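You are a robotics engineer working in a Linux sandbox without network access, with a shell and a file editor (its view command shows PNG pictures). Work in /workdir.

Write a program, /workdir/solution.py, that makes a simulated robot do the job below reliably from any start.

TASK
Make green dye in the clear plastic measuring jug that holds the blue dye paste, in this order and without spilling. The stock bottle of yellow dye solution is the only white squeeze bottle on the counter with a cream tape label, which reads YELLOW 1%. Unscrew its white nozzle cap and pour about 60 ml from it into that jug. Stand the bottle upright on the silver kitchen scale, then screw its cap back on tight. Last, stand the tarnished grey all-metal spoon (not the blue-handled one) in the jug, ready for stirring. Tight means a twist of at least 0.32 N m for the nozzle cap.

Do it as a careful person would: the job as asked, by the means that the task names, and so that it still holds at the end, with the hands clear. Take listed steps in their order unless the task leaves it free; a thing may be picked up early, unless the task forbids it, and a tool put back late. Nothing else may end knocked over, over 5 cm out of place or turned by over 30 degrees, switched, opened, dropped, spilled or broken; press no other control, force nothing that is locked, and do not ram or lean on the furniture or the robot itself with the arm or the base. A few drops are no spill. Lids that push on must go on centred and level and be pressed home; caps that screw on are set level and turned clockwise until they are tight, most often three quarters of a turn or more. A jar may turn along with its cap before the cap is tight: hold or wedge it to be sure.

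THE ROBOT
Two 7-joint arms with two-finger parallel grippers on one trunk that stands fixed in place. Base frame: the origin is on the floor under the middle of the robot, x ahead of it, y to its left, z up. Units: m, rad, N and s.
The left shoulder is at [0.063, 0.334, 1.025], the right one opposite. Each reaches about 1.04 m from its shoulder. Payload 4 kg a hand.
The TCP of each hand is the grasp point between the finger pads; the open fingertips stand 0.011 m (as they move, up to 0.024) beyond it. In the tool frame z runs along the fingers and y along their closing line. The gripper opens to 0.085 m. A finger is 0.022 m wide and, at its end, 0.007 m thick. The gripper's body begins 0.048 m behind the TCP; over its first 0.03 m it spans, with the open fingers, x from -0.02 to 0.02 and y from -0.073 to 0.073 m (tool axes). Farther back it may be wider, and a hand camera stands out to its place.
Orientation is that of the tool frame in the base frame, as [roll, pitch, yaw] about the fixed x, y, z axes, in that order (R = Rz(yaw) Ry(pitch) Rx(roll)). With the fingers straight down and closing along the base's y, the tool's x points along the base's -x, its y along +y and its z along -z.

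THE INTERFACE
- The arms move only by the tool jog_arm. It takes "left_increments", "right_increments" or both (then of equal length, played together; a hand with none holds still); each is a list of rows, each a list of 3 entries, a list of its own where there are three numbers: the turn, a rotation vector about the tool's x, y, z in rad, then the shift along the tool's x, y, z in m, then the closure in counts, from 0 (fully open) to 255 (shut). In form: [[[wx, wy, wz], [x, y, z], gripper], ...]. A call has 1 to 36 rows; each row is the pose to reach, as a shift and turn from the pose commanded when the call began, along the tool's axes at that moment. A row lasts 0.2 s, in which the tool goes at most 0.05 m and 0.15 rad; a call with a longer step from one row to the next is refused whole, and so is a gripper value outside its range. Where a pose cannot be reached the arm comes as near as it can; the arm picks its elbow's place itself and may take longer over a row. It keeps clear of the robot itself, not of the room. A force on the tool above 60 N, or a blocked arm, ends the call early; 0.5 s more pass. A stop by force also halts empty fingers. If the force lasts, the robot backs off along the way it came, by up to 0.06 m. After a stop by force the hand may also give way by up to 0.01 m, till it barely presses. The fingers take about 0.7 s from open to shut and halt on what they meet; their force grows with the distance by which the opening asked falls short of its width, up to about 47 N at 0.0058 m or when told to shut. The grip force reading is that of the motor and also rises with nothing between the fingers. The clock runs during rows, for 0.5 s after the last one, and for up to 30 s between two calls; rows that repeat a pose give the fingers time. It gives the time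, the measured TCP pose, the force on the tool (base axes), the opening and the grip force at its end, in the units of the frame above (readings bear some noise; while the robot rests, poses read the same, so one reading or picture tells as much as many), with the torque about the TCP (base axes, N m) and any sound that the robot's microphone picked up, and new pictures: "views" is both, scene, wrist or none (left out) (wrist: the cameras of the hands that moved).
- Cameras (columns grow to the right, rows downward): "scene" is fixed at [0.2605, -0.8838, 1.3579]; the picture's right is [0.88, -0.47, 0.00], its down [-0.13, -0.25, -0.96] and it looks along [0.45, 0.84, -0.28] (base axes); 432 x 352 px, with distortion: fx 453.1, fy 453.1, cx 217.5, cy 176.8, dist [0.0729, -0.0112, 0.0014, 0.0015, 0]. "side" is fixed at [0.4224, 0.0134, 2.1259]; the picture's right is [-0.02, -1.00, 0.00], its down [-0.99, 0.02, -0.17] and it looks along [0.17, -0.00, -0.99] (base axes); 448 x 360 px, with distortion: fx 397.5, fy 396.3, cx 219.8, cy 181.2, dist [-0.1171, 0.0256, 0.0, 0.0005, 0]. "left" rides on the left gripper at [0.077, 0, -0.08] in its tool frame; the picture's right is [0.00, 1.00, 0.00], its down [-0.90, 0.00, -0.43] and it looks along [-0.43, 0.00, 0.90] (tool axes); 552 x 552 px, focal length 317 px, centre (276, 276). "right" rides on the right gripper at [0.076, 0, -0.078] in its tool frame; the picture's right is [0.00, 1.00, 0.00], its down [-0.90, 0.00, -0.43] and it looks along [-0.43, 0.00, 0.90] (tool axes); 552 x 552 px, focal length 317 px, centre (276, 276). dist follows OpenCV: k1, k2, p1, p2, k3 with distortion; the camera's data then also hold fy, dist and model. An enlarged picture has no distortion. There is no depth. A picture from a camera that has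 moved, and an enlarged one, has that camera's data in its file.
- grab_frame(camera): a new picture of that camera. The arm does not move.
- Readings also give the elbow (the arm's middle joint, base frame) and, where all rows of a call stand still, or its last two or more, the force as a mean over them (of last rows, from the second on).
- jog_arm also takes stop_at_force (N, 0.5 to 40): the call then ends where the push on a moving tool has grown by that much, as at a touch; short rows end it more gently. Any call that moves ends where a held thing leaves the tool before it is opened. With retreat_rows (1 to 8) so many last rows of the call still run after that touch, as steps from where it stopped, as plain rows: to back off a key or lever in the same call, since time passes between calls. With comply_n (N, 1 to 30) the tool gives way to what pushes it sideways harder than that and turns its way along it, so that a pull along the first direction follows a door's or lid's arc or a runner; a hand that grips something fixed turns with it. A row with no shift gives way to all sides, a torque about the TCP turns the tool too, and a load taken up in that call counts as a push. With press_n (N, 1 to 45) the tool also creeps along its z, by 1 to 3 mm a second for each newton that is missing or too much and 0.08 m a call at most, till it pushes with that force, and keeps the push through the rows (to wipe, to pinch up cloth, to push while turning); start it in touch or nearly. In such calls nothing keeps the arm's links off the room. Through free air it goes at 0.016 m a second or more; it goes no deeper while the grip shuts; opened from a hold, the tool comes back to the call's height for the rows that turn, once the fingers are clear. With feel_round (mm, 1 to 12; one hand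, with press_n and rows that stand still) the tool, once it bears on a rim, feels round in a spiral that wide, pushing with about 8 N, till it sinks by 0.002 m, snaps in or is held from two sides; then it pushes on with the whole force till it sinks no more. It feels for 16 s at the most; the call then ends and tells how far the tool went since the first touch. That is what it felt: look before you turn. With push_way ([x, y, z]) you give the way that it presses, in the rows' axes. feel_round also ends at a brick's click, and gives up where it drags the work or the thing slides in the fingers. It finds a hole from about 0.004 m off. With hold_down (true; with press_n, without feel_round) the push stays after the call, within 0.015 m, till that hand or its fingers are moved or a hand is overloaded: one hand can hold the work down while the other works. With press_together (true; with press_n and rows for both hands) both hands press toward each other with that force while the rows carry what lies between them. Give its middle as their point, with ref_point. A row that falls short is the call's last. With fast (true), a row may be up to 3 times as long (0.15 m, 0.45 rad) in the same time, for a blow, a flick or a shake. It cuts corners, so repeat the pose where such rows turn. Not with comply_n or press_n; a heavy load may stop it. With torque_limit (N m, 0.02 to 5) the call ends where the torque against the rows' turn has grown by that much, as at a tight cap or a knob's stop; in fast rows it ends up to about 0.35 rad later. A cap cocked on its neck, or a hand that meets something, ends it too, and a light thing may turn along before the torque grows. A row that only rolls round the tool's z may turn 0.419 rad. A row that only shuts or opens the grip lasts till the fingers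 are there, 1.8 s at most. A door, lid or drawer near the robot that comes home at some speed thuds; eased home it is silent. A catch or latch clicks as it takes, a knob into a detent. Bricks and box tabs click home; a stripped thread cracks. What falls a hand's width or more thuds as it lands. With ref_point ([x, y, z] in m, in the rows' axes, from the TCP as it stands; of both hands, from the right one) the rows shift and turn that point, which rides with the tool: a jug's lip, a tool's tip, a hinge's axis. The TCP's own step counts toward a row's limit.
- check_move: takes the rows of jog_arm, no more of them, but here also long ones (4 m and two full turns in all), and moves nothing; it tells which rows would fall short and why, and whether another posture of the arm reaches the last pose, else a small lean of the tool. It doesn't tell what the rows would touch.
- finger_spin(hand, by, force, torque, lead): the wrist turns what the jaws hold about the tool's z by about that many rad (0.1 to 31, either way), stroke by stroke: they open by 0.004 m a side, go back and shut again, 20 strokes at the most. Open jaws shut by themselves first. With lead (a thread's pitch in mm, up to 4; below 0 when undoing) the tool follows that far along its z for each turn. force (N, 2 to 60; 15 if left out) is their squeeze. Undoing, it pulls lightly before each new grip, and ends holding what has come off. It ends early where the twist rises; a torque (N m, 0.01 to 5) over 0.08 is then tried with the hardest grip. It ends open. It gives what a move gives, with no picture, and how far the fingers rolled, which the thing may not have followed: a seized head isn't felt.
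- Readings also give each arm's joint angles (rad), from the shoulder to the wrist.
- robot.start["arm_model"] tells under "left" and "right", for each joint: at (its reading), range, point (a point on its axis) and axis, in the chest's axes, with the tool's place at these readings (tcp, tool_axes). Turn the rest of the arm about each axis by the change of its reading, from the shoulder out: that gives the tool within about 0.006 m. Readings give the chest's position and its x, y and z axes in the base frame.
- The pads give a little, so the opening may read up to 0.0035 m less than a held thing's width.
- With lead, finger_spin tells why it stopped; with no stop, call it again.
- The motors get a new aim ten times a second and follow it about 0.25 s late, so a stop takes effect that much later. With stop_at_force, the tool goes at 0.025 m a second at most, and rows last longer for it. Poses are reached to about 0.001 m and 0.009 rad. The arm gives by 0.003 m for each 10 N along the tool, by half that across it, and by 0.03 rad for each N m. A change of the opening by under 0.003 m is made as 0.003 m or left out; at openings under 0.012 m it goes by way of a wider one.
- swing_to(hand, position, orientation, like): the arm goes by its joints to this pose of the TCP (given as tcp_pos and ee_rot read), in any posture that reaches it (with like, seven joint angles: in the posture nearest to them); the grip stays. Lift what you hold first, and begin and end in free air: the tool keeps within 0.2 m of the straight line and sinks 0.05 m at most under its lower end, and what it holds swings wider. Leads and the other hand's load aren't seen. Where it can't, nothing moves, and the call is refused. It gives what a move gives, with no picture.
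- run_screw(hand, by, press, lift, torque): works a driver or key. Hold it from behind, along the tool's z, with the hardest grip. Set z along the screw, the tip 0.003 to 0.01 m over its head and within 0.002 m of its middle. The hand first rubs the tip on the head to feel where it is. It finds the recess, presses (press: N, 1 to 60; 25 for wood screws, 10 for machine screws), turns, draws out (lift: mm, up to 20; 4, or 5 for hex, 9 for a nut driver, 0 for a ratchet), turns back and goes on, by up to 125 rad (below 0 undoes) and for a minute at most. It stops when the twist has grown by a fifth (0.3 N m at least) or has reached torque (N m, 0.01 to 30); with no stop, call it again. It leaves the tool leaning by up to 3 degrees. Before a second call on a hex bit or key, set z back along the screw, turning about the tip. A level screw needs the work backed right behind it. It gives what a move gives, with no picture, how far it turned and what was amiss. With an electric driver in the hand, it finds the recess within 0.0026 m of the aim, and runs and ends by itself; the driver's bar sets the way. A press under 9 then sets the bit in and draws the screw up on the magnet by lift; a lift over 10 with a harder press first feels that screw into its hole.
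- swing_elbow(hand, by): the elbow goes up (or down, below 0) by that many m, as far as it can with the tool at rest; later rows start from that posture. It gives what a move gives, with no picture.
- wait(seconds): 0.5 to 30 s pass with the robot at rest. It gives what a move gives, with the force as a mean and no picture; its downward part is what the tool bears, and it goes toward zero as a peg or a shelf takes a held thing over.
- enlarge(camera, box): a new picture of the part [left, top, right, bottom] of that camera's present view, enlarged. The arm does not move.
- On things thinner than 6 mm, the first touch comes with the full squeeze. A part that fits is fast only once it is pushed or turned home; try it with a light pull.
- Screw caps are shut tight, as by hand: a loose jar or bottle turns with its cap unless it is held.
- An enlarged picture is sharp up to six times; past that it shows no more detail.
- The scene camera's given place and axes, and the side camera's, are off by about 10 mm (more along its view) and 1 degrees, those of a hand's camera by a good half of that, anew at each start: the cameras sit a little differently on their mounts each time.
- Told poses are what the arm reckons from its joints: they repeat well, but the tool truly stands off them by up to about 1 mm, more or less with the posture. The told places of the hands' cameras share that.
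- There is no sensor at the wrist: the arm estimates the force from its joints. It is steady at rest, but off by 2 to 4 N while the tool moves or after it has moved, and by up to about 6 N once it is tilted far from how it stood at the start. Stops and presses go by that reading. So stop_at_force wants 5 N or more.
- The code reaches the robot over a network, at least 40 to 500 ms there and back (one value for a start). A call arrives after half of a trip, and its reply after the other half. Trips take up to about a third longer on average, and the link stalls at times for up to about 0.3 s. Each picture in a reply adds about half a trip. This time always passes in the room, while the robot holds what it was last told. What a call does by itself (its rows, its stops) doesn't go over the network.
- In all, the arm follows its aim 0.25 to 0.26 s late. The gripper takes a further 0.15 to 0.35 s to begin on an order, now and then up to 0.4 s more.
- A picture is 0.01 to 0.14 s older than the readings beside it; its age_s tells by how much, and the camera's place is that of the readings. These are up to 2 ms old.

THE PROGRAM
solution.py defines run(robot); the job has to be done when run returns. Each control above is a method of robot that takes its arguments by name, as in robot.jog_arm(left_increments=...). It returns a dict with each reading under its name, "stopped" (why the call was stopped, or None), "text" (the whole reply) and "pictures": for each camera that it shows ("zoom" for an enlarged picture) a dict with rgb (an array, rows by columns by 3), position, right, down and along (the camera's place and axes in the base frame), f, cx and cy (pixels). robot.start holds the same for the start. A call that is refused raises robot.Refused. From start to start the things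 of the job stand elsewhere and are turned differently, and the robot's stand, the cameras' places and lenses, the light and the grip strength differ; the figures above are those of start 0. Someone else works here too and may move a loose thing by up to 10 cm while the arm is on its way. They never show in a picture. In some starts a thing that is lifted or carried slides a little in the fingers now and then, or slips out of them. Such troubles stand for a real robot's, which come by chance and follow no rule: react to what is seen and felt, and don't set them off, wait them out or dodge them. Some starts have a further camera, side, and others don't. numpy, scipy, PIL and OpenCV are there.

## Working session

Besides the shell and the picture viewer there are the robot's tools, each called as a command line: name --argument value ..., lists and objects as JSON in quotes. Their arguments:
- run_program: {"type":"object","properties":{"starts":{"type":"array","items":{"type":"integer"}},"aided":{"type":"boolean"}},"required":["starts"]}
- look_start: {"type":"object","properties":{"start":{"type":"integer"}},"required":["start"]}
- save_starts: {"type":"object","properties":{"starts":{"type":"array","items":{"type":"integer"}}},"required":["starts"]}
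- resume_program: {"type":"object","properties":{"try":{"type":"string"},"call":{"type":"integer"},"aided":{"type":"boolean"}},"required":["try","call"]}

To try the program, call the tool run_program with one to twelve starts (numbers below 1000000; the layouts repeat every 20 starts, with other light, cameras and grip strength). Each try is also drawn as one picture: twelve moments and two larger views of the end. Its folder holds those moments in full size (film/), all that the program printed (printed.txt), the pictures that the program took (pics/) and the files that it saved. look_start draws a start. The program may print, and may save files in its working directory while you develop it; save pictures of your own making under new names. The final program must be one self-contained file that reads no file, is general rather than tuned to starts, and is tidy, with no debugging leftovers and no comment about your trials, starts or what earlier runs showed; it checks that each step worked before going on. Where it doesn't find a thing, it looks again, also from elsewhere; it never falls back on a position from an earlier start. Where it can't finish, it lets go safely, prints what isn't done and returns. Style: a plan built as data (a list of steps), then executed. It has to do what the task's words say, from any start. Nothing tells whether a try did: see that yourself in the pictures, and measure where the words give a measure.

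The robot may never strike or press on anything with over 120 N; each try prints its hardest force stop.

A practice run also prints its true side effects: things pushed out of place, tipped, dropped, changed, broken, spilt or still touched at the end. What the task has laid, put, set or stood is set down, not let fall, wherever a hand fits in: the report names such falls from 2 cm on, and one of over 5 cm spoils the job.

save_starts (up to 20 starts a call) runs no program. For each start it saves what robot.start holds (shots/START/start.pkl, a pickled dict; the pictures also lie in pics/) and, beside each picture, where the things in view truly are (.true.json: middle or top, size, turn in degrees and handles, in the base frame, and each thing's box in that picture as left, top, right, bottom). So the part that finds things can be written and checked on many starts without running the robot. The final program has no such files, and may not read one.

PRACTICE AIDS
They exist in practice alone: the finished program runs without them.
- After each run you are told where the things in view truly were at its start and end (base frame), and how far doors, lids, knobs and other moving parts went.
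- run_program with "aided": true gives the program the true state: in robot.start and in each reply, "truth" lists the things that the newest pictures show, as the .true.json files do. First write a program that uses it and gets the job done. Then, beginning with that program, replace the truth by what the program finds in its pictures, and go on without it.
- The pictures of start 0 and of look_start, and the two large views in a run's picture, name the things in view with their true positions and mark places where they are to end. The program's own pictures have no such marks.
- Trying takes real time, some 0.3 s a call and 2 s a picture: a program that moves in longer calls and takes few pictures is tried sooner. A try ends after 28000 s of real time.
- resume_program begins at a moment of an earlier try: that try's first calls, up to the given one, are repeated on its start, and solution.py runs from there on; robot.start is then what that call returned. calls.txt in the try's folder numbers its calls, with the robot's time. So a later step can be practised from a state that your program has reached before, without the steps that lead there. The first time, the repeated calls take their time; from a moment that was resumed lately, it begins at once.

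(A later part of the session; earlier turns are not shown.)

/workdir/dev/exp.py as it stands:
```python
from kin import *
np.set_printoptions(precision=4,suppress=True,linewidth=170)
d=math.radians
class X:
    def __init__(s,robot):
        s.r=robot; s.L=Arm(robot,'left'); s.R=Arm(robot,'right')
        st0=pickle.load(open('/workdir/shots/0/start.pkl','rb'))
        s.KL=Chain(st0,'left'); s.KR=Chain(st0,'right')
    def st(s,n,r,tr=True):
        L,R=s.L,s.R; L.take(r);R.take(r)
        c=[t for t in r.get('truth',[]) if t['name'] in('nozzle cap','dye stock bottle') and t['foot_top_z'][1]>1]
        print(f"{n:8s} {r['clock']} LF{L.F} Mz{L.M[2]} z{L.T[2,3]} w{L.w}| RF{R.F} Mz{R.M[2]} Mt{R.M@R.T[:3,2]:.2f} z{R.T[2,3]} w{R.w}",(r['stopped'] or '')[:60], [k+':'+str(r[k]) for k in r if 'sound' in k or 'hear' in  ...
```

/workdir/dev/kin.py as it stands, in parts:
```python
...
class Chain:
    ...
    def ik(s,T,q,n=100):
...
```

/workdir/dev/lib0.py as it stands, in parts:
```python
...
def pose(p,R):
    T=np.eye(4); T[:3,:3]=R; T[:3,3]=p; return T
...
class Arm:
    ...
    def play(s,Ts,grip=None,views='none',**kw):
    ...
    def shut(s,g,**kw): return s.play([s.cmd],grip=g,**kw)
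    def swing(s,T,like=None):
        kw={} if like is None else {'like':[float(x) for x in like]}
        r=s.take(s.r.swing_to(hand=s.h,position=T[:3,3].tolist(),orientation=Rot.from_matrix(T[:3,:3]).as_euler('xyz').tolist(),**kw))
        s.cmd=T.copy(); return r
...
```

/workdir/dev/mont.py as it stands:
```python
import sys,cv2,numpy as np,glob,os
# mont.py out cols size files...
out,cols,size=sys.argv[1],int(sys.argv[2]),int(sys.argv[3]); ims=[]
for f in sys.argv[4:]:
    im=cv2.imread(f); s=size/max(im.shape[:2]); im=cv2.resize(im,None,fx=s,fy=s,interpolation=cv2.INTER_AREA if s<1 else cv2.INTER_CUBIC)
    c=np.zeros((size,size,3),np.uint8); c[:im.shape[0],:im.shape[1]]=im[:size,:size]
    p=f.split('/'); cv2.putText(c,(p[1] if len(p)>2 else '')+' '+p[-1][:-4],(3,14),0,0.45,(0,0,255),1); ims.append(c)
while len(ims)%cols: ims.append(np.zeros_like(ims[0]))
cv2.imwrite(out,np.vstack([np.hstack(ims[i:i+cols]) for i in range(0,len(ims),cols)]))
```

```bash
cd /workdir; cut -c1-150 runs/005_start0/printed.txt | grep -v -e '^w ' -e '^\[{' | head -40; P=runs/005_start0/pics;  ls $P/*.png | xargs -n1 basename | tr '\n' ' '; python3 dev/mont.py m.png 6 280 $P/*zoom.png; python3 dev/mont.py m2.png 3 450 $(ls $P/*.png | grep -v zoom | tail -6)
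```

```text
carried  98.0 LF[ 0.1 -0.7 -1.3] Mz-0.16 z1.03 w0.0504| RF[1.8 0.4 0.1] Mz0.09 Mt-0.00 z1.1599 w0.0372   ([0.654, 0.095, 1.026], -1.0, 0) ([0.626, -0.
[ 0.627  0.749 -0.091  2.136 -0.702 -1.408  0.209]
view     100.9 LF[-0.5 -2.4 -2.1] Mz0.01 z1.0301 w0.0504| RF[0.6 0.4 0.8] Mz-0.14 Mt0.05 z0.9543 w0.0372   ([0.654, 0.095, 1.026], -1.0, 0)
[-1.042  1.325 -1.302  1.976 -0.389  0.257  1.909] [ 0.5728 -0.1855  0.9549]
tilt     104.9 LF[ 0.3 -0.6 -1.3] Mz-0.21 z1.036 w0.0504| RF[ 1.4 -0.5  0.5] Mz0.36 Mt0.10 z0.9544 w0.0372   ([0.65, 0.076, 1.034], 0.0, 65)
[ 0.876  0.744  0.183  2.101 -0.78  -1.267  1.253]
th68     106.3 LF[-1.1 -0.9 -1.9] Mz-0.2 z1.0366 w0.0504| RF[ 1.5 -0.6  0.5] Mz0.35 Mt0.07 z0.9544 w0.0372   ([0.651, 0.074, 1.035], 0.0, 68)
[-1.51, -1.13, -2.12] 68.2276037850287
th70     110.9 LF[-0.3 -1.3 -2.6] Mz-0.14 z1.037 w0.0504| RF[ 1.3 -0.5  0.5] Mz0.33 Mt0.07 z0.9544 w0.0372   ([0.651, 0.074, 1.035], 0.0, 70)
[-0.11, -1.28, -2.59] 70.11836450896044
th72     115.5 LF[-0.9  0.  -1.5] Mz-0.46 z1.0366 w0.0504| RF[1.9 0.  0.4] Mz0.33 Mt0.09 z0.9544 w0.0372   ([0.651, 0.073, 1.035], 0.0, 72)
[-0.81, 0.0, -1.5] 72.06642101240524
th74     120.2 LF[-0.7 -1.9 -2. ] Mz-0.03 z1.038 w0.0504| RF[ 1.8 -0.1  0.5] Mz0.34 Mt0.08 z0.9544 w0.0372   ([0.651, 0.073, 1.037], 0.0, 74)
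[-0.56, -1.73, -2.08] 74.12906907487618
th76     124.7 LF[ 0.3 -0.7 -2.6] Mz-0.14 z1.0398 w0.0504| RF[ 1.9 -0.1  0.4] Mz0.37 Mt0.07 z0.9544 w0.0372   ([0.651, 0.073, 1.038], 0.0, 76)
[0.26, -0.6, -2.43] 75.90523823978175
th78     129.4 LF[ 0.8 -0.5 -2.3] Mz-0.11 z1.0411 w0.0504| RF[1.7 0.5 0.6] Mz0.26 Mt0.04 z0.9543 w0.0372   ([0.65, 0.074, 1.04], 0.0, 78)
[0.59, -0.55, -2.16] 77.79599896371346
th80     134.0 LF[-0.3 -2.  -0.7] Mz-0.02 z1.0435 w0.0504| RF[1.7 0.4 0.6] Mz0.27 Mt0.04 z0.9544 w0.0372   ([0.65, 0.073, 1.042], 0.0, 80)
[-0.06, -2.09, -0.67] 79.80135124667135
th82     138.8 LF[-0.8 -0.6 -1.9] Mz-0.23 z1.0446 w0.0504| RF[1.7 0.5 0.5] Mz0.27 Mt0.04 z0.9544 w0.0372   ([0.65, 0.073, 1.044], 0.0, 82)
[-0.89, -0.62, -1.92] 81.9212950886554
th84     143.3 LF[-0.4 -1.8 -2.4] Mz-0.11 z1.0463 w0.0504| RF[1.6 0.5 0.5] Mz0.26 Mt0.05 z0.9544 w0.0372   ([0.65, 0.073, 1.045], 0.0, 84)
[-0.52, -1.59, -2.51] 84.09853471015252
back     150.9 LF[-0.3 -2.3 -2.4] Mz-0.16 z1.0309 w0.0504| RF[ 1.7 -0.2  1.2] Mz0.08 Mt0.00 z0.9544 w0.0372   ([0.651, 0.094, 1.027], -1.0, 0)
056_right.png 056_scene.png 057_zoom.png 058_left.png 058_scene.png 060_zoom.png 062_zoom.png 065_zoom.png 067_zoom.png 069_zoom.png 072_zoom.png 074_zoom.png 076_zoom.png 078_zoom.png 081_zoom.png 083_zoom.png 086_zoom.png 088_zoom.png 090_zoom.png 092_zoom.png 095_zoom.png 097_zoom.png 099_zoom.png 100_left.png 100_scene.png 101_right.png 
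```

View /workdir/m.png

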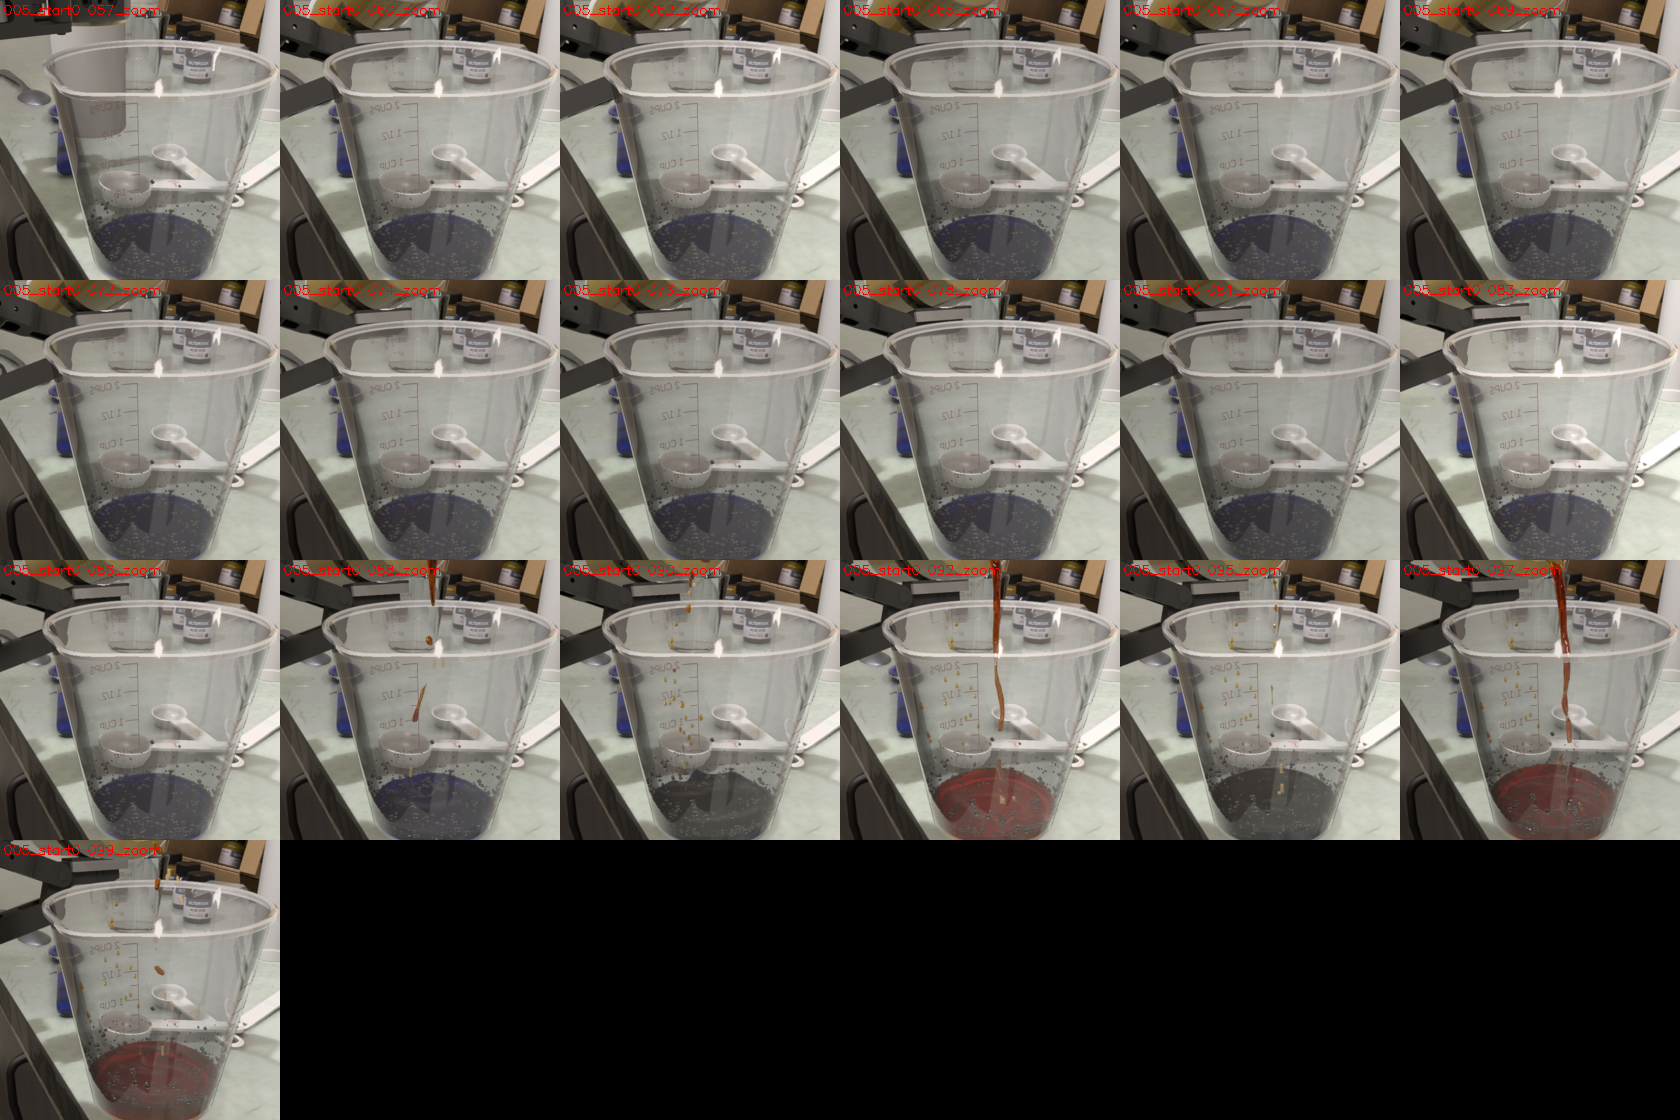

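View /workdir/m2.png

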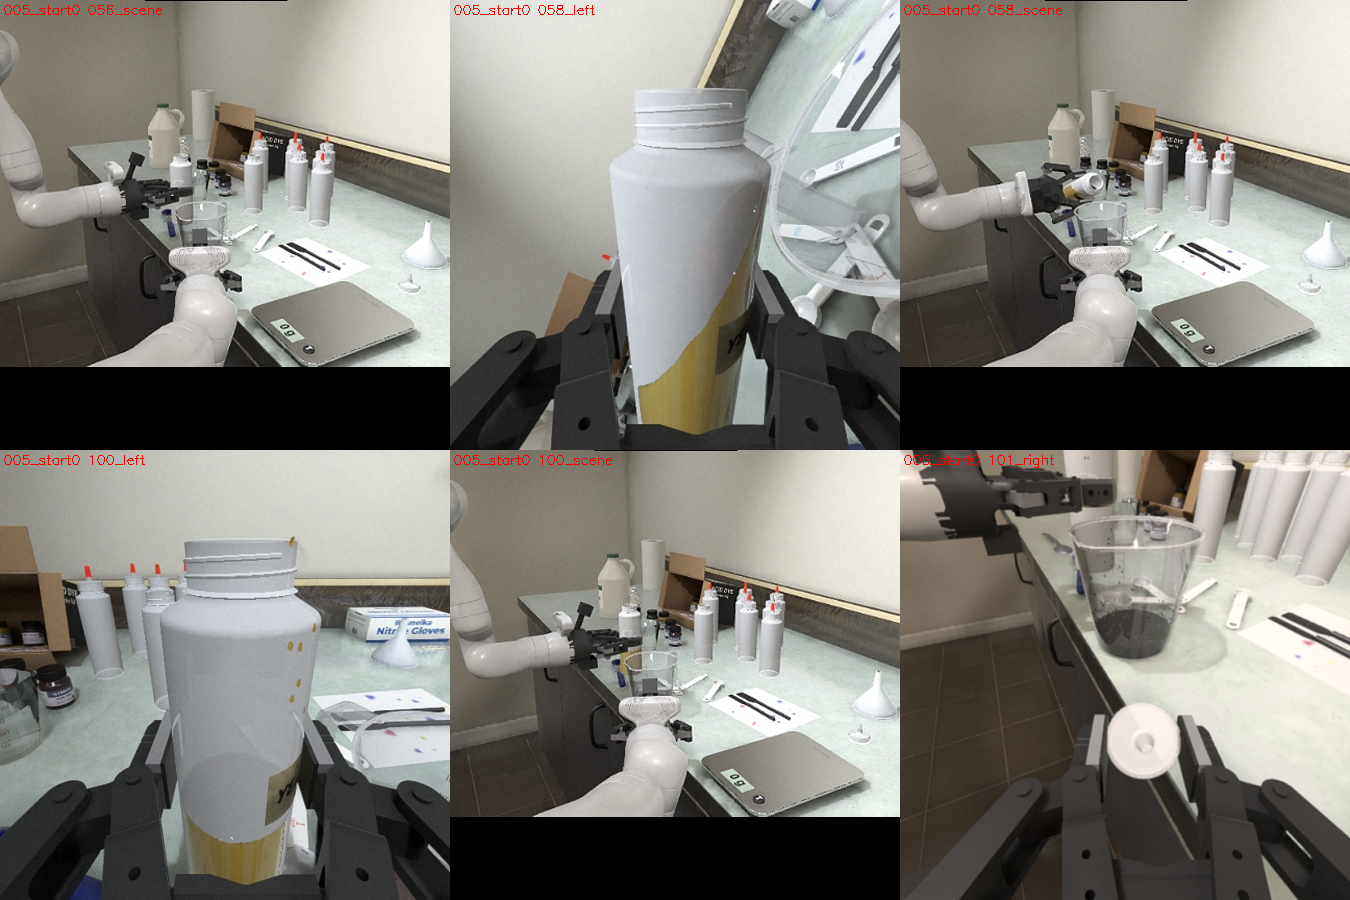

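```bash
cd /workdir; P=runs/005_start0/pics; python3 dev/mont.py m.png 3 552 $P/086_zoom.png $P/090_zoom.png $P/095_zoom.png $P/097_zoom.png $P/099_zoom.png $P/101_right.png
```

```text
(no output)
```

View /workdir/m.png

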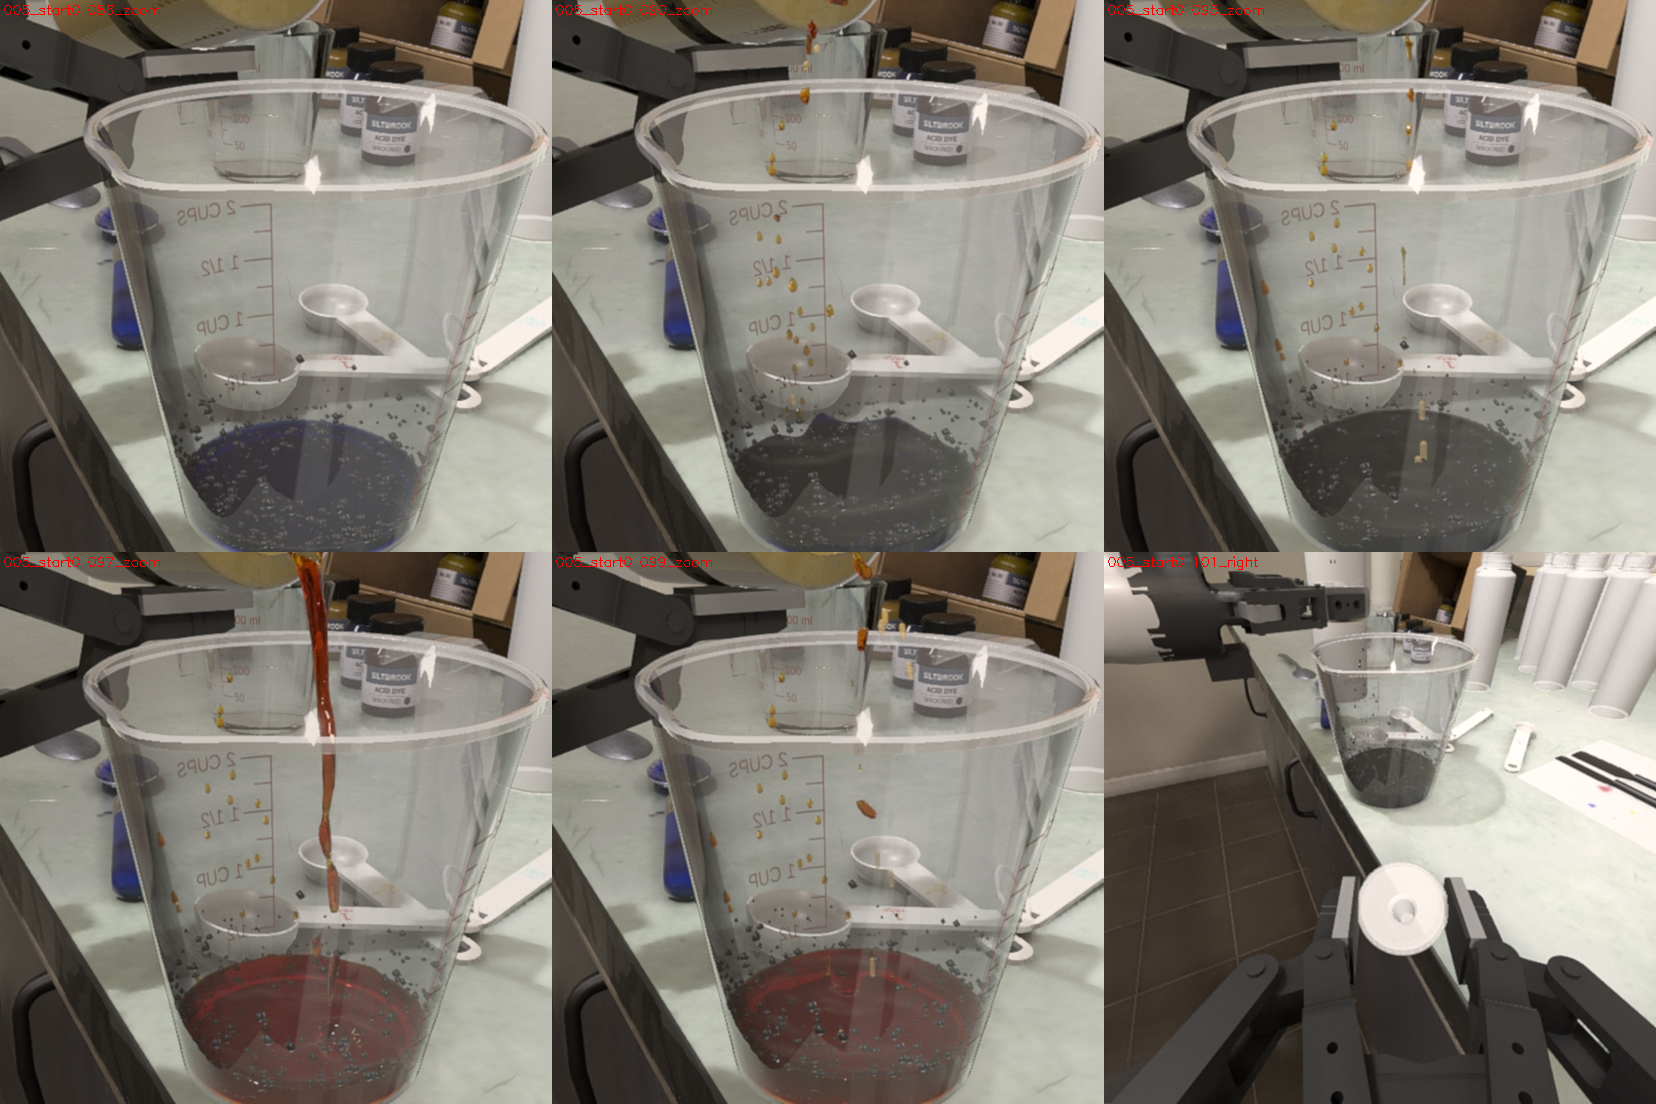

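```bash
cd /workdir; tail -1 runs/005_start0/calls.txt; cat > solution.py <<'EOF'
import sys; sys.path.insert(0,'/workdir/dev')
from exp import *
def proj(c,p):
    v=np.asarray(p)-c['position']; z=v@c['along']; return np.array([c['cx']+c['f']*(v@c['right'])/z,c['cy']+c['f']*(v@c['down'])/z])
def run(robot):
    x=X(robot); L,R,KL,KR,st=x.L,x.R,x.KL,x.KR,x.st
    L.grip=R.grip=255
    j=np.array([0.65,-0.02,0.9]); b=np.array([0.735,-0.35,0.918])
    R.go(pose([0.55,-0.25,1.10],aim(d(50),d(30))))
    T=pose([0.58,-0.48,1.2],aim(d(10),d(60))); q,e=KR.ik(T,[-0.3,0.5,0,1.3,0,1,0]); R.swing(T,q)
    A=aim(d(-40),0); g=b+UP*0.085-A[:,2]*0.003
    L.go(pose(j+[0,0.115,0.235],aim(0,0)),pose([0.68,-0.2,1.135],A),pose(g+UP*0.03,A),v=0.025)
    st('over',L.last); print(L.q)
    st('down',L.go(pose(g-UP*0.001,A),v=0.005))
    st('open',L.shut(60)); L.go(pose(g,A)); robot.wait(seconds=1.5)
    c=R.pic(); p=proj(c,[0.645,-0.335,0.918]); print(p)
    c=robot.grab_frame(camera='scene')['pictures']['scene']; p=proj(c,[0.645,-0.335,0.918]); robot.enlarge(camera='scene',box=[int(p[0]-40),int(min(p[1]-40,270)),int(p[0]+40),int(min(p[1]-40,270)+80)])
    st('shut',L.shut(255,views='wrist'))
    dip=d(60)
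    def cap(a,h): 
        B=aim(a,dip); return pose(b+UP*h-B[:,2]*0.0123,B)
    a0=d(-5); s=d(45)
    st('above',R.go(cap(a0+s,0.20),views='wrist'))
    for h in (0.178,0.174,0.171,0.168,0.166):
        st(f'h{h}',R.go(cap(a0+s,h),v=0.005)); print(R.T[2,3]-R.cmd[2,3])
    L.pic()
    h=0.167
    for k in range(4):
        st('turn',R.play([cap(a0+s-2*s*i/14,h-0.0037*(2*s*i/14)/6.28) for i in range(1,15)],torque_limit=0.3))
        h-=0.0037*2*s/6.28
        if R.last['stopped']: print(R.last['stopped']); break
        R.shut(100)
        R.play([cap(a0-s+2*s*i/12,h+0.002) for i in range(1,13)])
        st('shut',R.shut(255))
EOF
```

```text
80 151.3 s grab_frame
```

resume_program --try "005_start0" --call 80 --aided true

```text
start 0: the program ran to its end; ended at 221 s after 34 calls; force stops 0; side effects: stock yellow is still touched; stock yellow/cap is still touched; picture: runs/006_start0/film.png
truly, at the start (base frame, m): dye stock bottle middle [0.744, -0.221, 0.981], turned -11.0 degrees; plastic measuring jug middle [0.665, -0.011, 0.956], turned -149.0 degrees; kitchen scale pan top [0.748, -0.35, 0.918], turned -90.0 degrees; tarnished spoon middle [0.665, 0.417, 0.904], turned -87.0 degrees; mixing jug top [0.65, -0.02, 0.904], turned -149.0 degrees; ringed tablespoon measure middle [0.698, 0.044, 0.905], turned 166.0 degrees; blue-handled spoon middle [0.662, 0.205, 0.906], turned 73.0 degrees
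truly, at the end (base frame, m): dye stock bottle middle [0.734, -0.351, 0.999], turned -44.0 degrees; plastic measuring jug middle [0.665, -0.011, 0.956], turned -149.0 degrees; kitchen scale pan top [0.748, -0.35, 0.918], turned -90.0 degrees; tarnished spoon middle [0.665, 0.417, 0.904], turned -87.0 degrees; mixing jug top [0.65, -0.02, 0.904], turned -149.0 degrees; nozzle cap middle [0.734, -0.351, 1.088], turned 66.0 degrees; kitchen scale middle [0.73, -0.35, 0.909], turned -90.0 degrees; kitchen scale tare button middle [0.644, -0.405, 0.919], slid to -0.0 (shut 0.0, open 0.002); nozzle cap middle [0.94, -0.325, 0.917], turned -90.0 degrees; narrow powder spatula middle [0.841, -0.12, 0.904], turned -87.0 degrees; paper towel middle [0.857, -0.14, 0.9], its own corners [[0.769, -0.056, 0.9], [0.796, -0.245, 0.9], [0.945, -0.223, 0.9], [0.918, -0.035, 0.9]], 100% lying open; wide powder spatula middle [0.868, -0.126, 0.904], turned -85.0 degrees; dial middle [0.915, -0.64, 0.948], turned to 0.0 degrees (shut 0.0, open 355.0); kitchen timer middle [0.915, -0.64, 0.917], turned -80.0 degrees; funnel middle [1.07, -0.25, 0.944], turned -90.0 degrees; half-teaspoon measure middle [0.811, -0.013, 0.902], turned 40.0 degrees
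truly, parts that move: kitchen scale tare button slides from 0 (shut) to 2 (open) mm: -0 at the start, -0 to -0 on the way, -0 at the end; spoon ring turns from -40 (shut) to 40 (open) degrees: -0 at the start, -0 to -0 on the way, -0 at the end; eighth-teaspoon measure turns from -70 (shut) to 70 (open) degrees: -0 at the start, -0 to -0 on the way, -0 at the end; dial turns from 0 (shut) to 355 (open) degrees: 0 at the start, 0 to 0 on the way, 0 at the end
 z1.1297 w0.0372   ([0.735, -0.351, 0.999], -43.0, 0) ([0.736, -0.348, 1.126], 66.0, 3)
h0.178   176.8 LF[ 0.5 -0.5  1.1] Mz0.07 z1.0033 w0.0504| RF[-0.3 -0.4 -1.4] Mz0.05 Mt-0.01 z1.1063 w0.0372   ([0.735, -0.351, 0.999], -43.0, 0) ([0.736, -0.349, 1.102], 66.0, 2)
-0.0003521124665486486
h0.174   177.8 LF[ 0.2 -0.3  1. ] Mz0.07 z1.0033 w0.0504| RF[ 0.7  0.  -0.3] Mz-0.04 Mt0.05 z1.1021 w0.0372   ([0.735, -0.351, 0.999], -43.0, 0) ([0.736, -0.349, 1.098], 66.0, 3)
-0.0005521124665486266
h0.171   178.7 LF[ 0.2 -0.5  0.9] Mz0.08 z1.0033 w0.0504| RF[0.6 1.1 0.2] Mz0.05 Mt-0.25 z1.1 w0.0372   ([0.735, -0.351, 0.999], -43.0, 0) ([0.736, -0.349, 1.096], 66.0, 2)
0.00034788753345149637
h0.168   179.7 LF[ 0.5 -0.7  1. ] Mz0.08 z1.0033 w0.0504| RF[0.3 1.3 2.6] Mz0.03 Mt-0.26 z1.0998 w0.0372   ([0.735, -0.351, 0.999], -43.0, 0) ([0.736, -0.349, 1.096], 66.0, 2)
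0.00314788753345141
h0.166   180.6 LF[ 0.7 -0.8  0.9] Mz0.07 z1.0033 w0.0504| RF[0.  1.2 4.9] Mz0.07 Mt-0.28 z1.0997 w0.0372   ([0.735, -0.351, 0.999], -43.0, 0) ([0.736, -0.349, 1.096], 66.0, 2)
0.005047887533451201
turn     184.5 LF[0.6 3.3 0.8] Mz-0.46 z1.0033 w0.0504| RF[ 1.  -2.7 -2.8] Mz-0.08 Mt0.07 z1.095 w0.0372   ([0.735, -0.35, 0.999], -44.0, 0) ([0.736, -0.35, 1.091], -24.0, 0)
shut     190.8 LF[0.  0.7 1.3] Mz-0.3 z1.0035 w0.0504| RF[ 3.2 -0.2 -0.2] Mz0.05 Mt-0.04 z1.0971 w0.0384   ([0.734, -0.351, 0.999], -44.0, 0) ([0.734, -0.351, 1.091], -24.0, 0)
turn     194.4 LF[-1.3  2.6  0.2] Mz-0.12 z1.0035 w0.0504| RF[ 2.4 -1.7  2.6] Mz-0.22 Mt-0.17 z1.0965 w0.0384   ([0.734, -0.35, 0.999], -44.0, 0) ([0.734, -0.35, 1.09], -114.0, 0)
shut     200.8 LF[-0.6  1.   0.9] Mz-0.18 z1.0035 w0.0504| RF[-1.1  1.  -1.9] Mz-0.26 Mt0.06 z1.096 w0.0372   ([0.734, -0.351, 0.999], -44.0, 0) ([0.734, -0.351, 1.09], -114.0, 0)
turn     204.8 LF[-0.2  1.6  2.2] Mz-0.05 z1.0034 w0.0504| RF[0.1 0.2 2.6] Mz-0.04 Mt-0.04 z1.0953 w0.0372   ([0.734, -0.35, 0.999], -44.0, 0) ([0.734, -0.35, 1.089], 156.0, 0)
shut     211.3 LF[ 0.9 -0.2  1.2] Mz-0.16 z1.0034 w0.0504| RF[ 1.4  0.3 -1.1] Mz0.01 Mt-0.01 z1.0956 w0.0384   ([0.734, -0.351, 0.999], -44.0, 0) ([0.734, -0.351, 1.089], 156.0, 0)
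turn     214.8 LF[0.8 1.8 0.7] Mz-0.22 z1.0034 w0.0504| RF[2.  0.1 1.9] Mz-0.43 Mt0.19 z1.0951 w0.0384   ([0.734, -0.35, 0.999], -44.0, 0) ([0.734, -0.35, 1.088], 66.0, 0)
shut     221.1 LF[1.3 0.2 0.7] Mz-0.13 z1.0034 w0.0504| RF[ 1.4  0.8 -0.8] Mz-0.07 Mt0.02 z1.0945 w0.0372   ([0.734, -0.351, 0.999], -44.0, 0) ([0.734, -0.351, 1.088], 66.0, 0)
```

```bash
cd /workdir; cut -c1-250 runs/006_start0/printed.txt; P=runs/006_start0/pics;  ls $P/*.png | xargs -n1 basename | tr '\n' ' '; tail -2 runs/006_start0/calls.txt; python3 dev/mont.py m.png 3 400 $(ls $P/*.png | tail -6)
```

```text
over     163.1 LF[-0.1  0.6 -0.7] Mz-0.15 z1.0332 w0.0504| RF[ 1.2 -0.4 -1.4] Mz-0.04 Mt0.16 z1.2004 w0.0372   ([0.733, -0.35, 1.029], -43.0, 0) ([0.587, -0.478, 1.196], 36.0, 2)
[ 0.759  1.147 -0.178  0.998 -0.232 -0.6    0.358]
down     165.2 LF[ 0.3 -0.6  1.5] Mz0.07 z1.0028 w0.0504| RF[ 1.  -0.3 -1.3] Mz-0.05 Mt0.16 z1.2004 w0.0372   ([0.734, -0.351, 0.999], -43.0, 0) ([0.587, -0.478, 1.196], 36.0, 2)
open     166.6 LF[ 0.3 -1.1  1.5] Mz0.11 z1.0028 w0.0657| RF[ 1.2 -0.4 -1.3] Mz-0.03 Mt0.14 z1.2004 w0.0372   ([0.735, -0.351, 0.999], -43.0, 0) ([0.587, -0.478, 1.196], 36.0, 2)
[170.9924 250.6464]
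shut     172.8 LF[-0.4 -0.6  1.3] Mz0.13 z1.0033 w0.0504| RF[ 1.2 -0.4 -1.3] Mz-0.03 Mt0.15 z1.2004 w0.0372   ([0.735, -0.351, 0.999], -43.0, 0) ([0.587, -0.478, 1.196], 36.0, 2)
above    174.9 LF[ 0.3 -0.7  0.8] Mz0.06 z1.0033 w0.0504| RF[0.3 1.7 0.2] Mz0.05 Mt-0.11 z1.1297 w0.0372   ([0.735, -0.351, 0.999], -43.0, 0) ([0.736, -0.348, 1.126], 66.0, 3)
h0.178   176.8 LF[ 0.5 -0.5  1.1] Mz0.07 z1.0033 w0.0504| RF[-0.3 -0.4 -1.4] Mz0.05 Mt-0.01 z1.1063 w0.0372   ([0.735, -0.351, 0.999], -43.0, 0) ([0.736, -0.349, 1.102], 66.0, 2)
-0.0003521124665486486
h0.174   177.8 LF[ 0.2 -0.3  1. ] Mz0.07 z1.0033 w0.0504| RF[ 0.7  0.  -0.3] Mz-0.04 Mt0.05 z1.1021 w0.0372   ([0.735, -0.351, 0.999], -43.0, 0) ([0.736, -0.349, 1.098], 66.0, 3)
-0.0005521124665486266
h0.171   178.7 LF[ 0.2 -0.5  0.9] Mz0.08 z1.0033 w0.0504| RF[0.6 1.1 0.2] Mz0.05 Mt-0.25 z1.1 w0.0372   ([0.735, -0.351, 0.999], -43.0, 0) ([0.736, -0.349, 1.096], 66.0, 2)
0.00034788753345149637
h0.168   179.7 LF[ 0.5 -0.7  1. ] Mz0.08 z1.0033 w0.0504| RF[0.3 1.3 2.6] Mz0.03 Mt-0.26 z1.0998 w0.0372   ([0.735, -0.351, 0.999], -43.0, 0) ([0.736, -0.349, 1.096], 66.0, 2)
0.00314788753345141
h0.166   180.6 LF[ 0.7 -0.8  0.9] Mz0.07 z1.0033 w0.0504| RF[0.  1.2 4.9] Mz0.07 Mt-0.28 z1.0997 w0.0372   ([0.735, -0.351, 0.999], -43.0, 0) ([0.736, -0.349, 1.096], 66.0, 2)
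0.005047887533451201
turn     184.5 LF[0.6 3.3 0.8] Mz-0.46 z1.0033 w0.0504| RF[ 1.  -2.7 -2.8] Mz-0.08 Mt0.07 z1.095 w0.0372   ([0.735, -0.35, 0.999], -44.0, 0) ([0.736, -0.35, 1.091], -24.0, 0)
shut     190.8 LF[0.  0.7 1.3] Mz-0.3 z1.0035 w0.0504| RF[ 3.2 -0.2 -0.2] Mz0.05 Mt-0.04 z1.0971 w0.0384   ([0.734, -0.351, 0.999], -44.0, 0) ([0.734, -0.351, 1.091], -24.0, 0)
turn     194.4 LF[-1.3  2.6  0.2] Mz-0.12 z1.0035 w0.0504| RF[ 2.4 -1.7  2.6] Mz-0.22 Mt-0.17 z1.0965 w0.0384   ([0.734, -0.35, 0.999], -44.0, 0) ([0.734, -0.35, 1.09], -114.0, 0)
shut     200.8 LF[-0.6  1.   0.9] Mz-0.18 z1.0035 w0.0504| RF[-1.1  1.  -1.9] Mz-0.26 Mt0.06 z1.096 w0.0372   ([0.734, -0.351, 0.999], -44.0, 0) ([0.734, -0.351, 1.09], -114.0, 0)
turn     204.8 LF[-0.2  1.6  2.2] Mz-0.05 z1.0034 w0.0504| RF[0.1 0.2 2.6] Mz-0.04 Mt-0.04 z1.0953 w0.0372   ([0.734, -0.35, 0.999], -44.0, 0) ([0.734, -0.35, 1.089], 156.0, 0)
shut     211.3 LF[ 0.9 -0.2  1.2] Mz-0.16 z1.0034 w0.0504| RF[ 1.4  0.3 -1.1] Mz0.01 Mt-0.01 z1.0956 w0.0384   ([0.734, -0.351, 0.999], -44.0, 0) ([0.734, -0.351, 1.089], 156.0, 0)
turn     214.8 LF[0.8 1.8 0.7] Mz-0.22 z1.0034 w0.0504| RF[2.  0.1 1.9] Mz-0.43 Mt0.19 z1.0951 w0.0384   ([0.734, -0.35, 0.999], -44.0, 0) ([0.734, -0.35, 1.088], 66.0, 0)
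shut     221.1 LF[1.3 0.2 0.7] Mz-0.13 z1.0034 w0.0504| RF[ 1.4  0.8 -0.8] Mz-0.07 Mt0.02 z1.0945 w0.0372   ([0.734, -0.351, 0.999], -44.0, 0) ([0.734, -0.351, 1.088], 66.0, 0)
105_right.png 114_right.png 115_scene.png 116_zoom.png 117_left.png 118_right.png 125_left.png 113 219.8 s jog_arm
114 221.1 s jog_arm
```

```bash
cd /workdir; cat > solution.py <<'EOF'
import sys; sys.path.insert(0,'/workdir/dev')
from exp import *
def run(robot):
    x=X(robot); L,R,KL,KR,st=x.L,x.R,x.KL,x.KR,x.st
    L.grip=R.grip=255
    b=np.array([0.735,-0.35,0.918])
    dip=d(60)
    def cap(a,h): 
        B=aim(a,dip); return pose(b+UP*h-B[:,2]*0.0123,B)
    a0=d(-5); s=d(45); h=0.167-0.0037+0.002
    R.cmd=cap(a0+s,h)
    a=a0+s
    def mean(n=5):
        M=np.array([np.r_[(r:=robot.wait(seconds=0.5))['left_ft_torque'],r['right_ft_torque']] for i in range(n)])
        m=M.mean(0); print('    Lz %.2f Rz %.2f Rtool %.2f'%(m[2],m[5],m[3:]@R.T[:3,2]),'sd',M.std(0).round(2),'az err %.2f'%math.degrees(math.atan2(R.T[1,2],R.T[0,2])-a), 'Laz %.2f'%math.degrees(math.atan2(L.T[1,2],L.T[0,2])))
    for k in range(3):
        for i in range(9):
            a-=d(10); h-=0.0037/36
            st('turn',R.play([cap(a+d(5),h),cap(a,h)])); mean()
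            if 'crack' in R.last['text']: print(R.last['text']); return
        R.shut(100)
        a=a0+s
        R.play([cap(a0-s+2*s*i/12,h) for i in range(1,13)])
        st('shut',R.shut(255))
        if k==1: break
EOF
```

```text
(no output)
```

resume_program --try "006_start0" --call 114 --aided true

```text
start 0: the program ran to its end; ended at 368 s after 114 calls; force stops 0; side effects: stock yellow is still touched; stock yellow/cap is still touched; picture: runs/007_start0/film.png
truly, at the start (base frame, m): dye stock bottle middle [0.744, -0.221, 0.981], turned -11.0 degrees; plastic measuring jug middle [0.665, -0.011, 0.956], turned -149.0 degrees; kitchen scale pan top [0.748, -0.35, 0.918], turned -90.0 degrees; tarnished spoon middle [0.665, 0.417, 0.904], turned -87.0 degrees; mixing jug top [0.65, -0.02, 0.904], turned -149.0 degrees; ringed tablespoon measure middle [0.698, 0.044, 0.905], turned 166.0 degrees; blue-handled spoon middle [0.662, 0.205, 0.906], turned 73.0 degrees
truly, at the end (base frame, m): dye stock bottle middle [0.734, -0.35, 0.999], turned -49.0 degrees; plastic measuring jug middle [0.665, -0.011, 0.956], turned -149.0 degrees; kitchen scale pan top [0.748, -0.35, 0.918], turned -90.0 degrees; tarnished spoon middle [0.665, 0.417, 0.904], turned -87.0 degrees; mixing jug top [0.65, -0.02, 0.904], turned -149.0 degrees; nozzle cap middle [0.734, -0.351, 1.087], turned -42.0 degrees; kitchen scale middle [0.73, -0.35, 0.909], turned -90.0 degrees; kitchen scale tare button middle [0.644, -0.405, 0.919], slid to -0.0 (shut 0.0, open 0.002); nozzle cap middle [0.94, -0.325, 0.917], turned -90.0 degrees; narrow powder spatula middle [0.841, -0.12, 0.904], turned -87.0 degrees; paper towel middle [0.857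, -0.14, 0.9], its own corners [[0.769, -0.056, 0.9], [0.796, -0.245, 0.9], [0.945, -0.223, 0.9], [0.918, -0.035, 0.9]], 100% lying open; wide powder spatula middle [0.868, -0.126, 0.904], turned -85.0 degrees; dial middle [0.915, -0.64, 0.948], turned to 0.0 degrees (shut 0.0, open 355.0); kitchen timer middle [0.915, -0.64, 0.917], turned -80.0 degrees; funnel middle [1.07, -0.25, 0.944], turned -90.0 degrees; half-teaspoon measure middle [0.811, -0.013, 0.902], turned 40.0 degrees
truly, parts that move: spoon ring turns from -40 (shut) to 40 (open) degrees: -0 at the start, -0 to -0 on the way, -0 at the end; eighth-teaspoon measure turns from -70 (shut) to 70 (open) degrees: -0 at the start, -0 to -0 on the way, -0 at the end; kitchen scale tare button slides from 0 (shut) to 2 (open) mm: -0 at the start, -0 to -0 on the way, -0 at the end; dial turns from 0 (shut) to 355 (open) degrees: 0 at the start, 0 to 0 on the way, 0 at the end
1 Mt-0.02 z1.0962 w0.0372   ([0.734, -0.35, 0.999], -49.0, 0) ([0.735, -0.351, 1.088], 39.0, 0)
    Lz -0.10 Rz 0.01 Rtool 0.08 sd [0.01 0.01 0.   0.01 0.01 0.01] az err 33.03 Laz -40.25
turn     303.9 LF[ 1.  -0.3 -0.1] Mz-0.14 z1.0033 w0.05| RF[ 1.6  2.4 -0.9] Mz0.0 Mt0.03 z1.096 w0.0372   ([0.734, -0.351, 0.999], -49.0, 0) ([0.734, -0.351, 1.088], 29.0, 0)
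    Lz -0.16 Rz -0.02 Rtool 0.05 sd [0.01 0.01 0.02 0.   0.01 0.  ] az err 32.78 Laz -40.36
turn     311.1 LF[ 1.3 -0.3 -0.2] Mz-0.27 z1.0032 w0.05| RF[ 0.2  2.  -2.3] Mz-0.3 Mt0.24 z1.0959 w0.0372   ([0.734, -0.35, 0.999], -49.0, 0) ([0.734, -0.351, 1.088], 18.0, 0)
    Lz -0.26 Rz -0.31 Rtool 0.24 sd [0.01 0.01 0.03 0.02 0.02 0.01] az err 32.35 Laz -40.31
turn     318.4 LF[0.6 0.6 0. ] Mz-0.4 z1.0033 w0.05| RF[ 1.2  0.9 -2.1] Mz-0.09 Mt0.01 z1.0958 w0.0372   ([0.734, -0.351, 0.999], -49.0, 0) ([0.734, -0.351, 1.088], 9.0, 0)
    Lz -0.40 Rz -0.12 Rtool -0.01 sd [0.05 0.04 0.01 0.04 0.09 0.01] az err 32.73 Laz -40.30
turn     325.8 LF[-1.4 -0.2  1.4] Mz-0.16 z1.0032 w0.05| RF[ 3.3  1.8 -1.1] Mz-0.16 Mt0.02 z1.0958 w0.0372   ([0.734, -0.35, 0.999], -49.0, 0) ([0.734, -0.35, 1.087], -1.0, 0)
    Lz -0.13 Rz -0.15 Rtool 0.00 sd [0.01 0.02 0.01 0.01 0.01 0.02] az err 32.64 Laz -40.31
turn     333.1 LF[0.2 0.5 0.9] Mz-0.06 z1.0033 w0.05| RF[3.  2.1 0.7] Mz-0.25 Mt0.10 z1.0958 w0.0372   ([0.734, -0.351, 0.999], -49.0, 0) ([0.734, -0.351, 1.087], -11.0, 0)
    Lz -0.01 Rz -0.20 Rtool -0.03 sd [0.01 0.01 0.01 0.01 0.01 0.01] az err 33.17 Laz -40.30
turn     340.4 LF[-0.6  0.5  0.4] Mz0.09 z1.0032 w0.05| RF[3.7 0.5 1. ] Mz-0.41 Mt0.24 z1.0954 w0.0372   ([0.734, -0.35, 0.999], -49.0, 0) ([0.734, -0.35, 1.087], -22.0, 0)
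    Lz 0.11 Rz -0.39 Rtool 0.25 sd [0.07 0.06 0.01 0.06 0.07 0.09] az err 32.37 Laz -40.14
turn     347.6 LF[-0.5  1.   1. ] Mz-0.08 z1.0033 w0.05| RF[ 3.2 -2.2  0.3] Mz0.15 Mt-0.24 z1.0954 w0.0372   ([0.734, -0.35, 0.999], -49.0, 0) ([0.733, -0.351, 1.087], -31.0, 1)
    Lz -0.08 Rz 0.15 Rtool -0.25 sd [0.   0.01 0.01 0.01 0.01 0.  ] az err 33.36 Laz -40.25
turn     354.8 LF[-0.3  0.6  0.4] Mz-0.08 z1.0033 w0.05| RF[ 4.6 -0.7 -0.5] Mz-0.38 Mt0.02 z1.0954 w0.0372   ([0.734, -0.35, 0.999], -49.0, 0) ([0.733, -0.35, 1.087], -42.0, 1)
    Lz -0.01 Rz -0.50 Rtool 0.19 sd [0.01 0.01 0.01 0.   0.01 0.01] az err 32.94 Laz -40.36
shut     367.9 LF[1.8 0.3 2.2] Mz-0.36 z1.0032 w0.05| RF[-0.4  1.  -1.2] Mz-0.21 Mt0.17 z1.0955 w0.0384   ([0.734, -0.35, 0.999], -49.0, 0) ([0.734, -0.351, 1.087], -42.0, 0)
```

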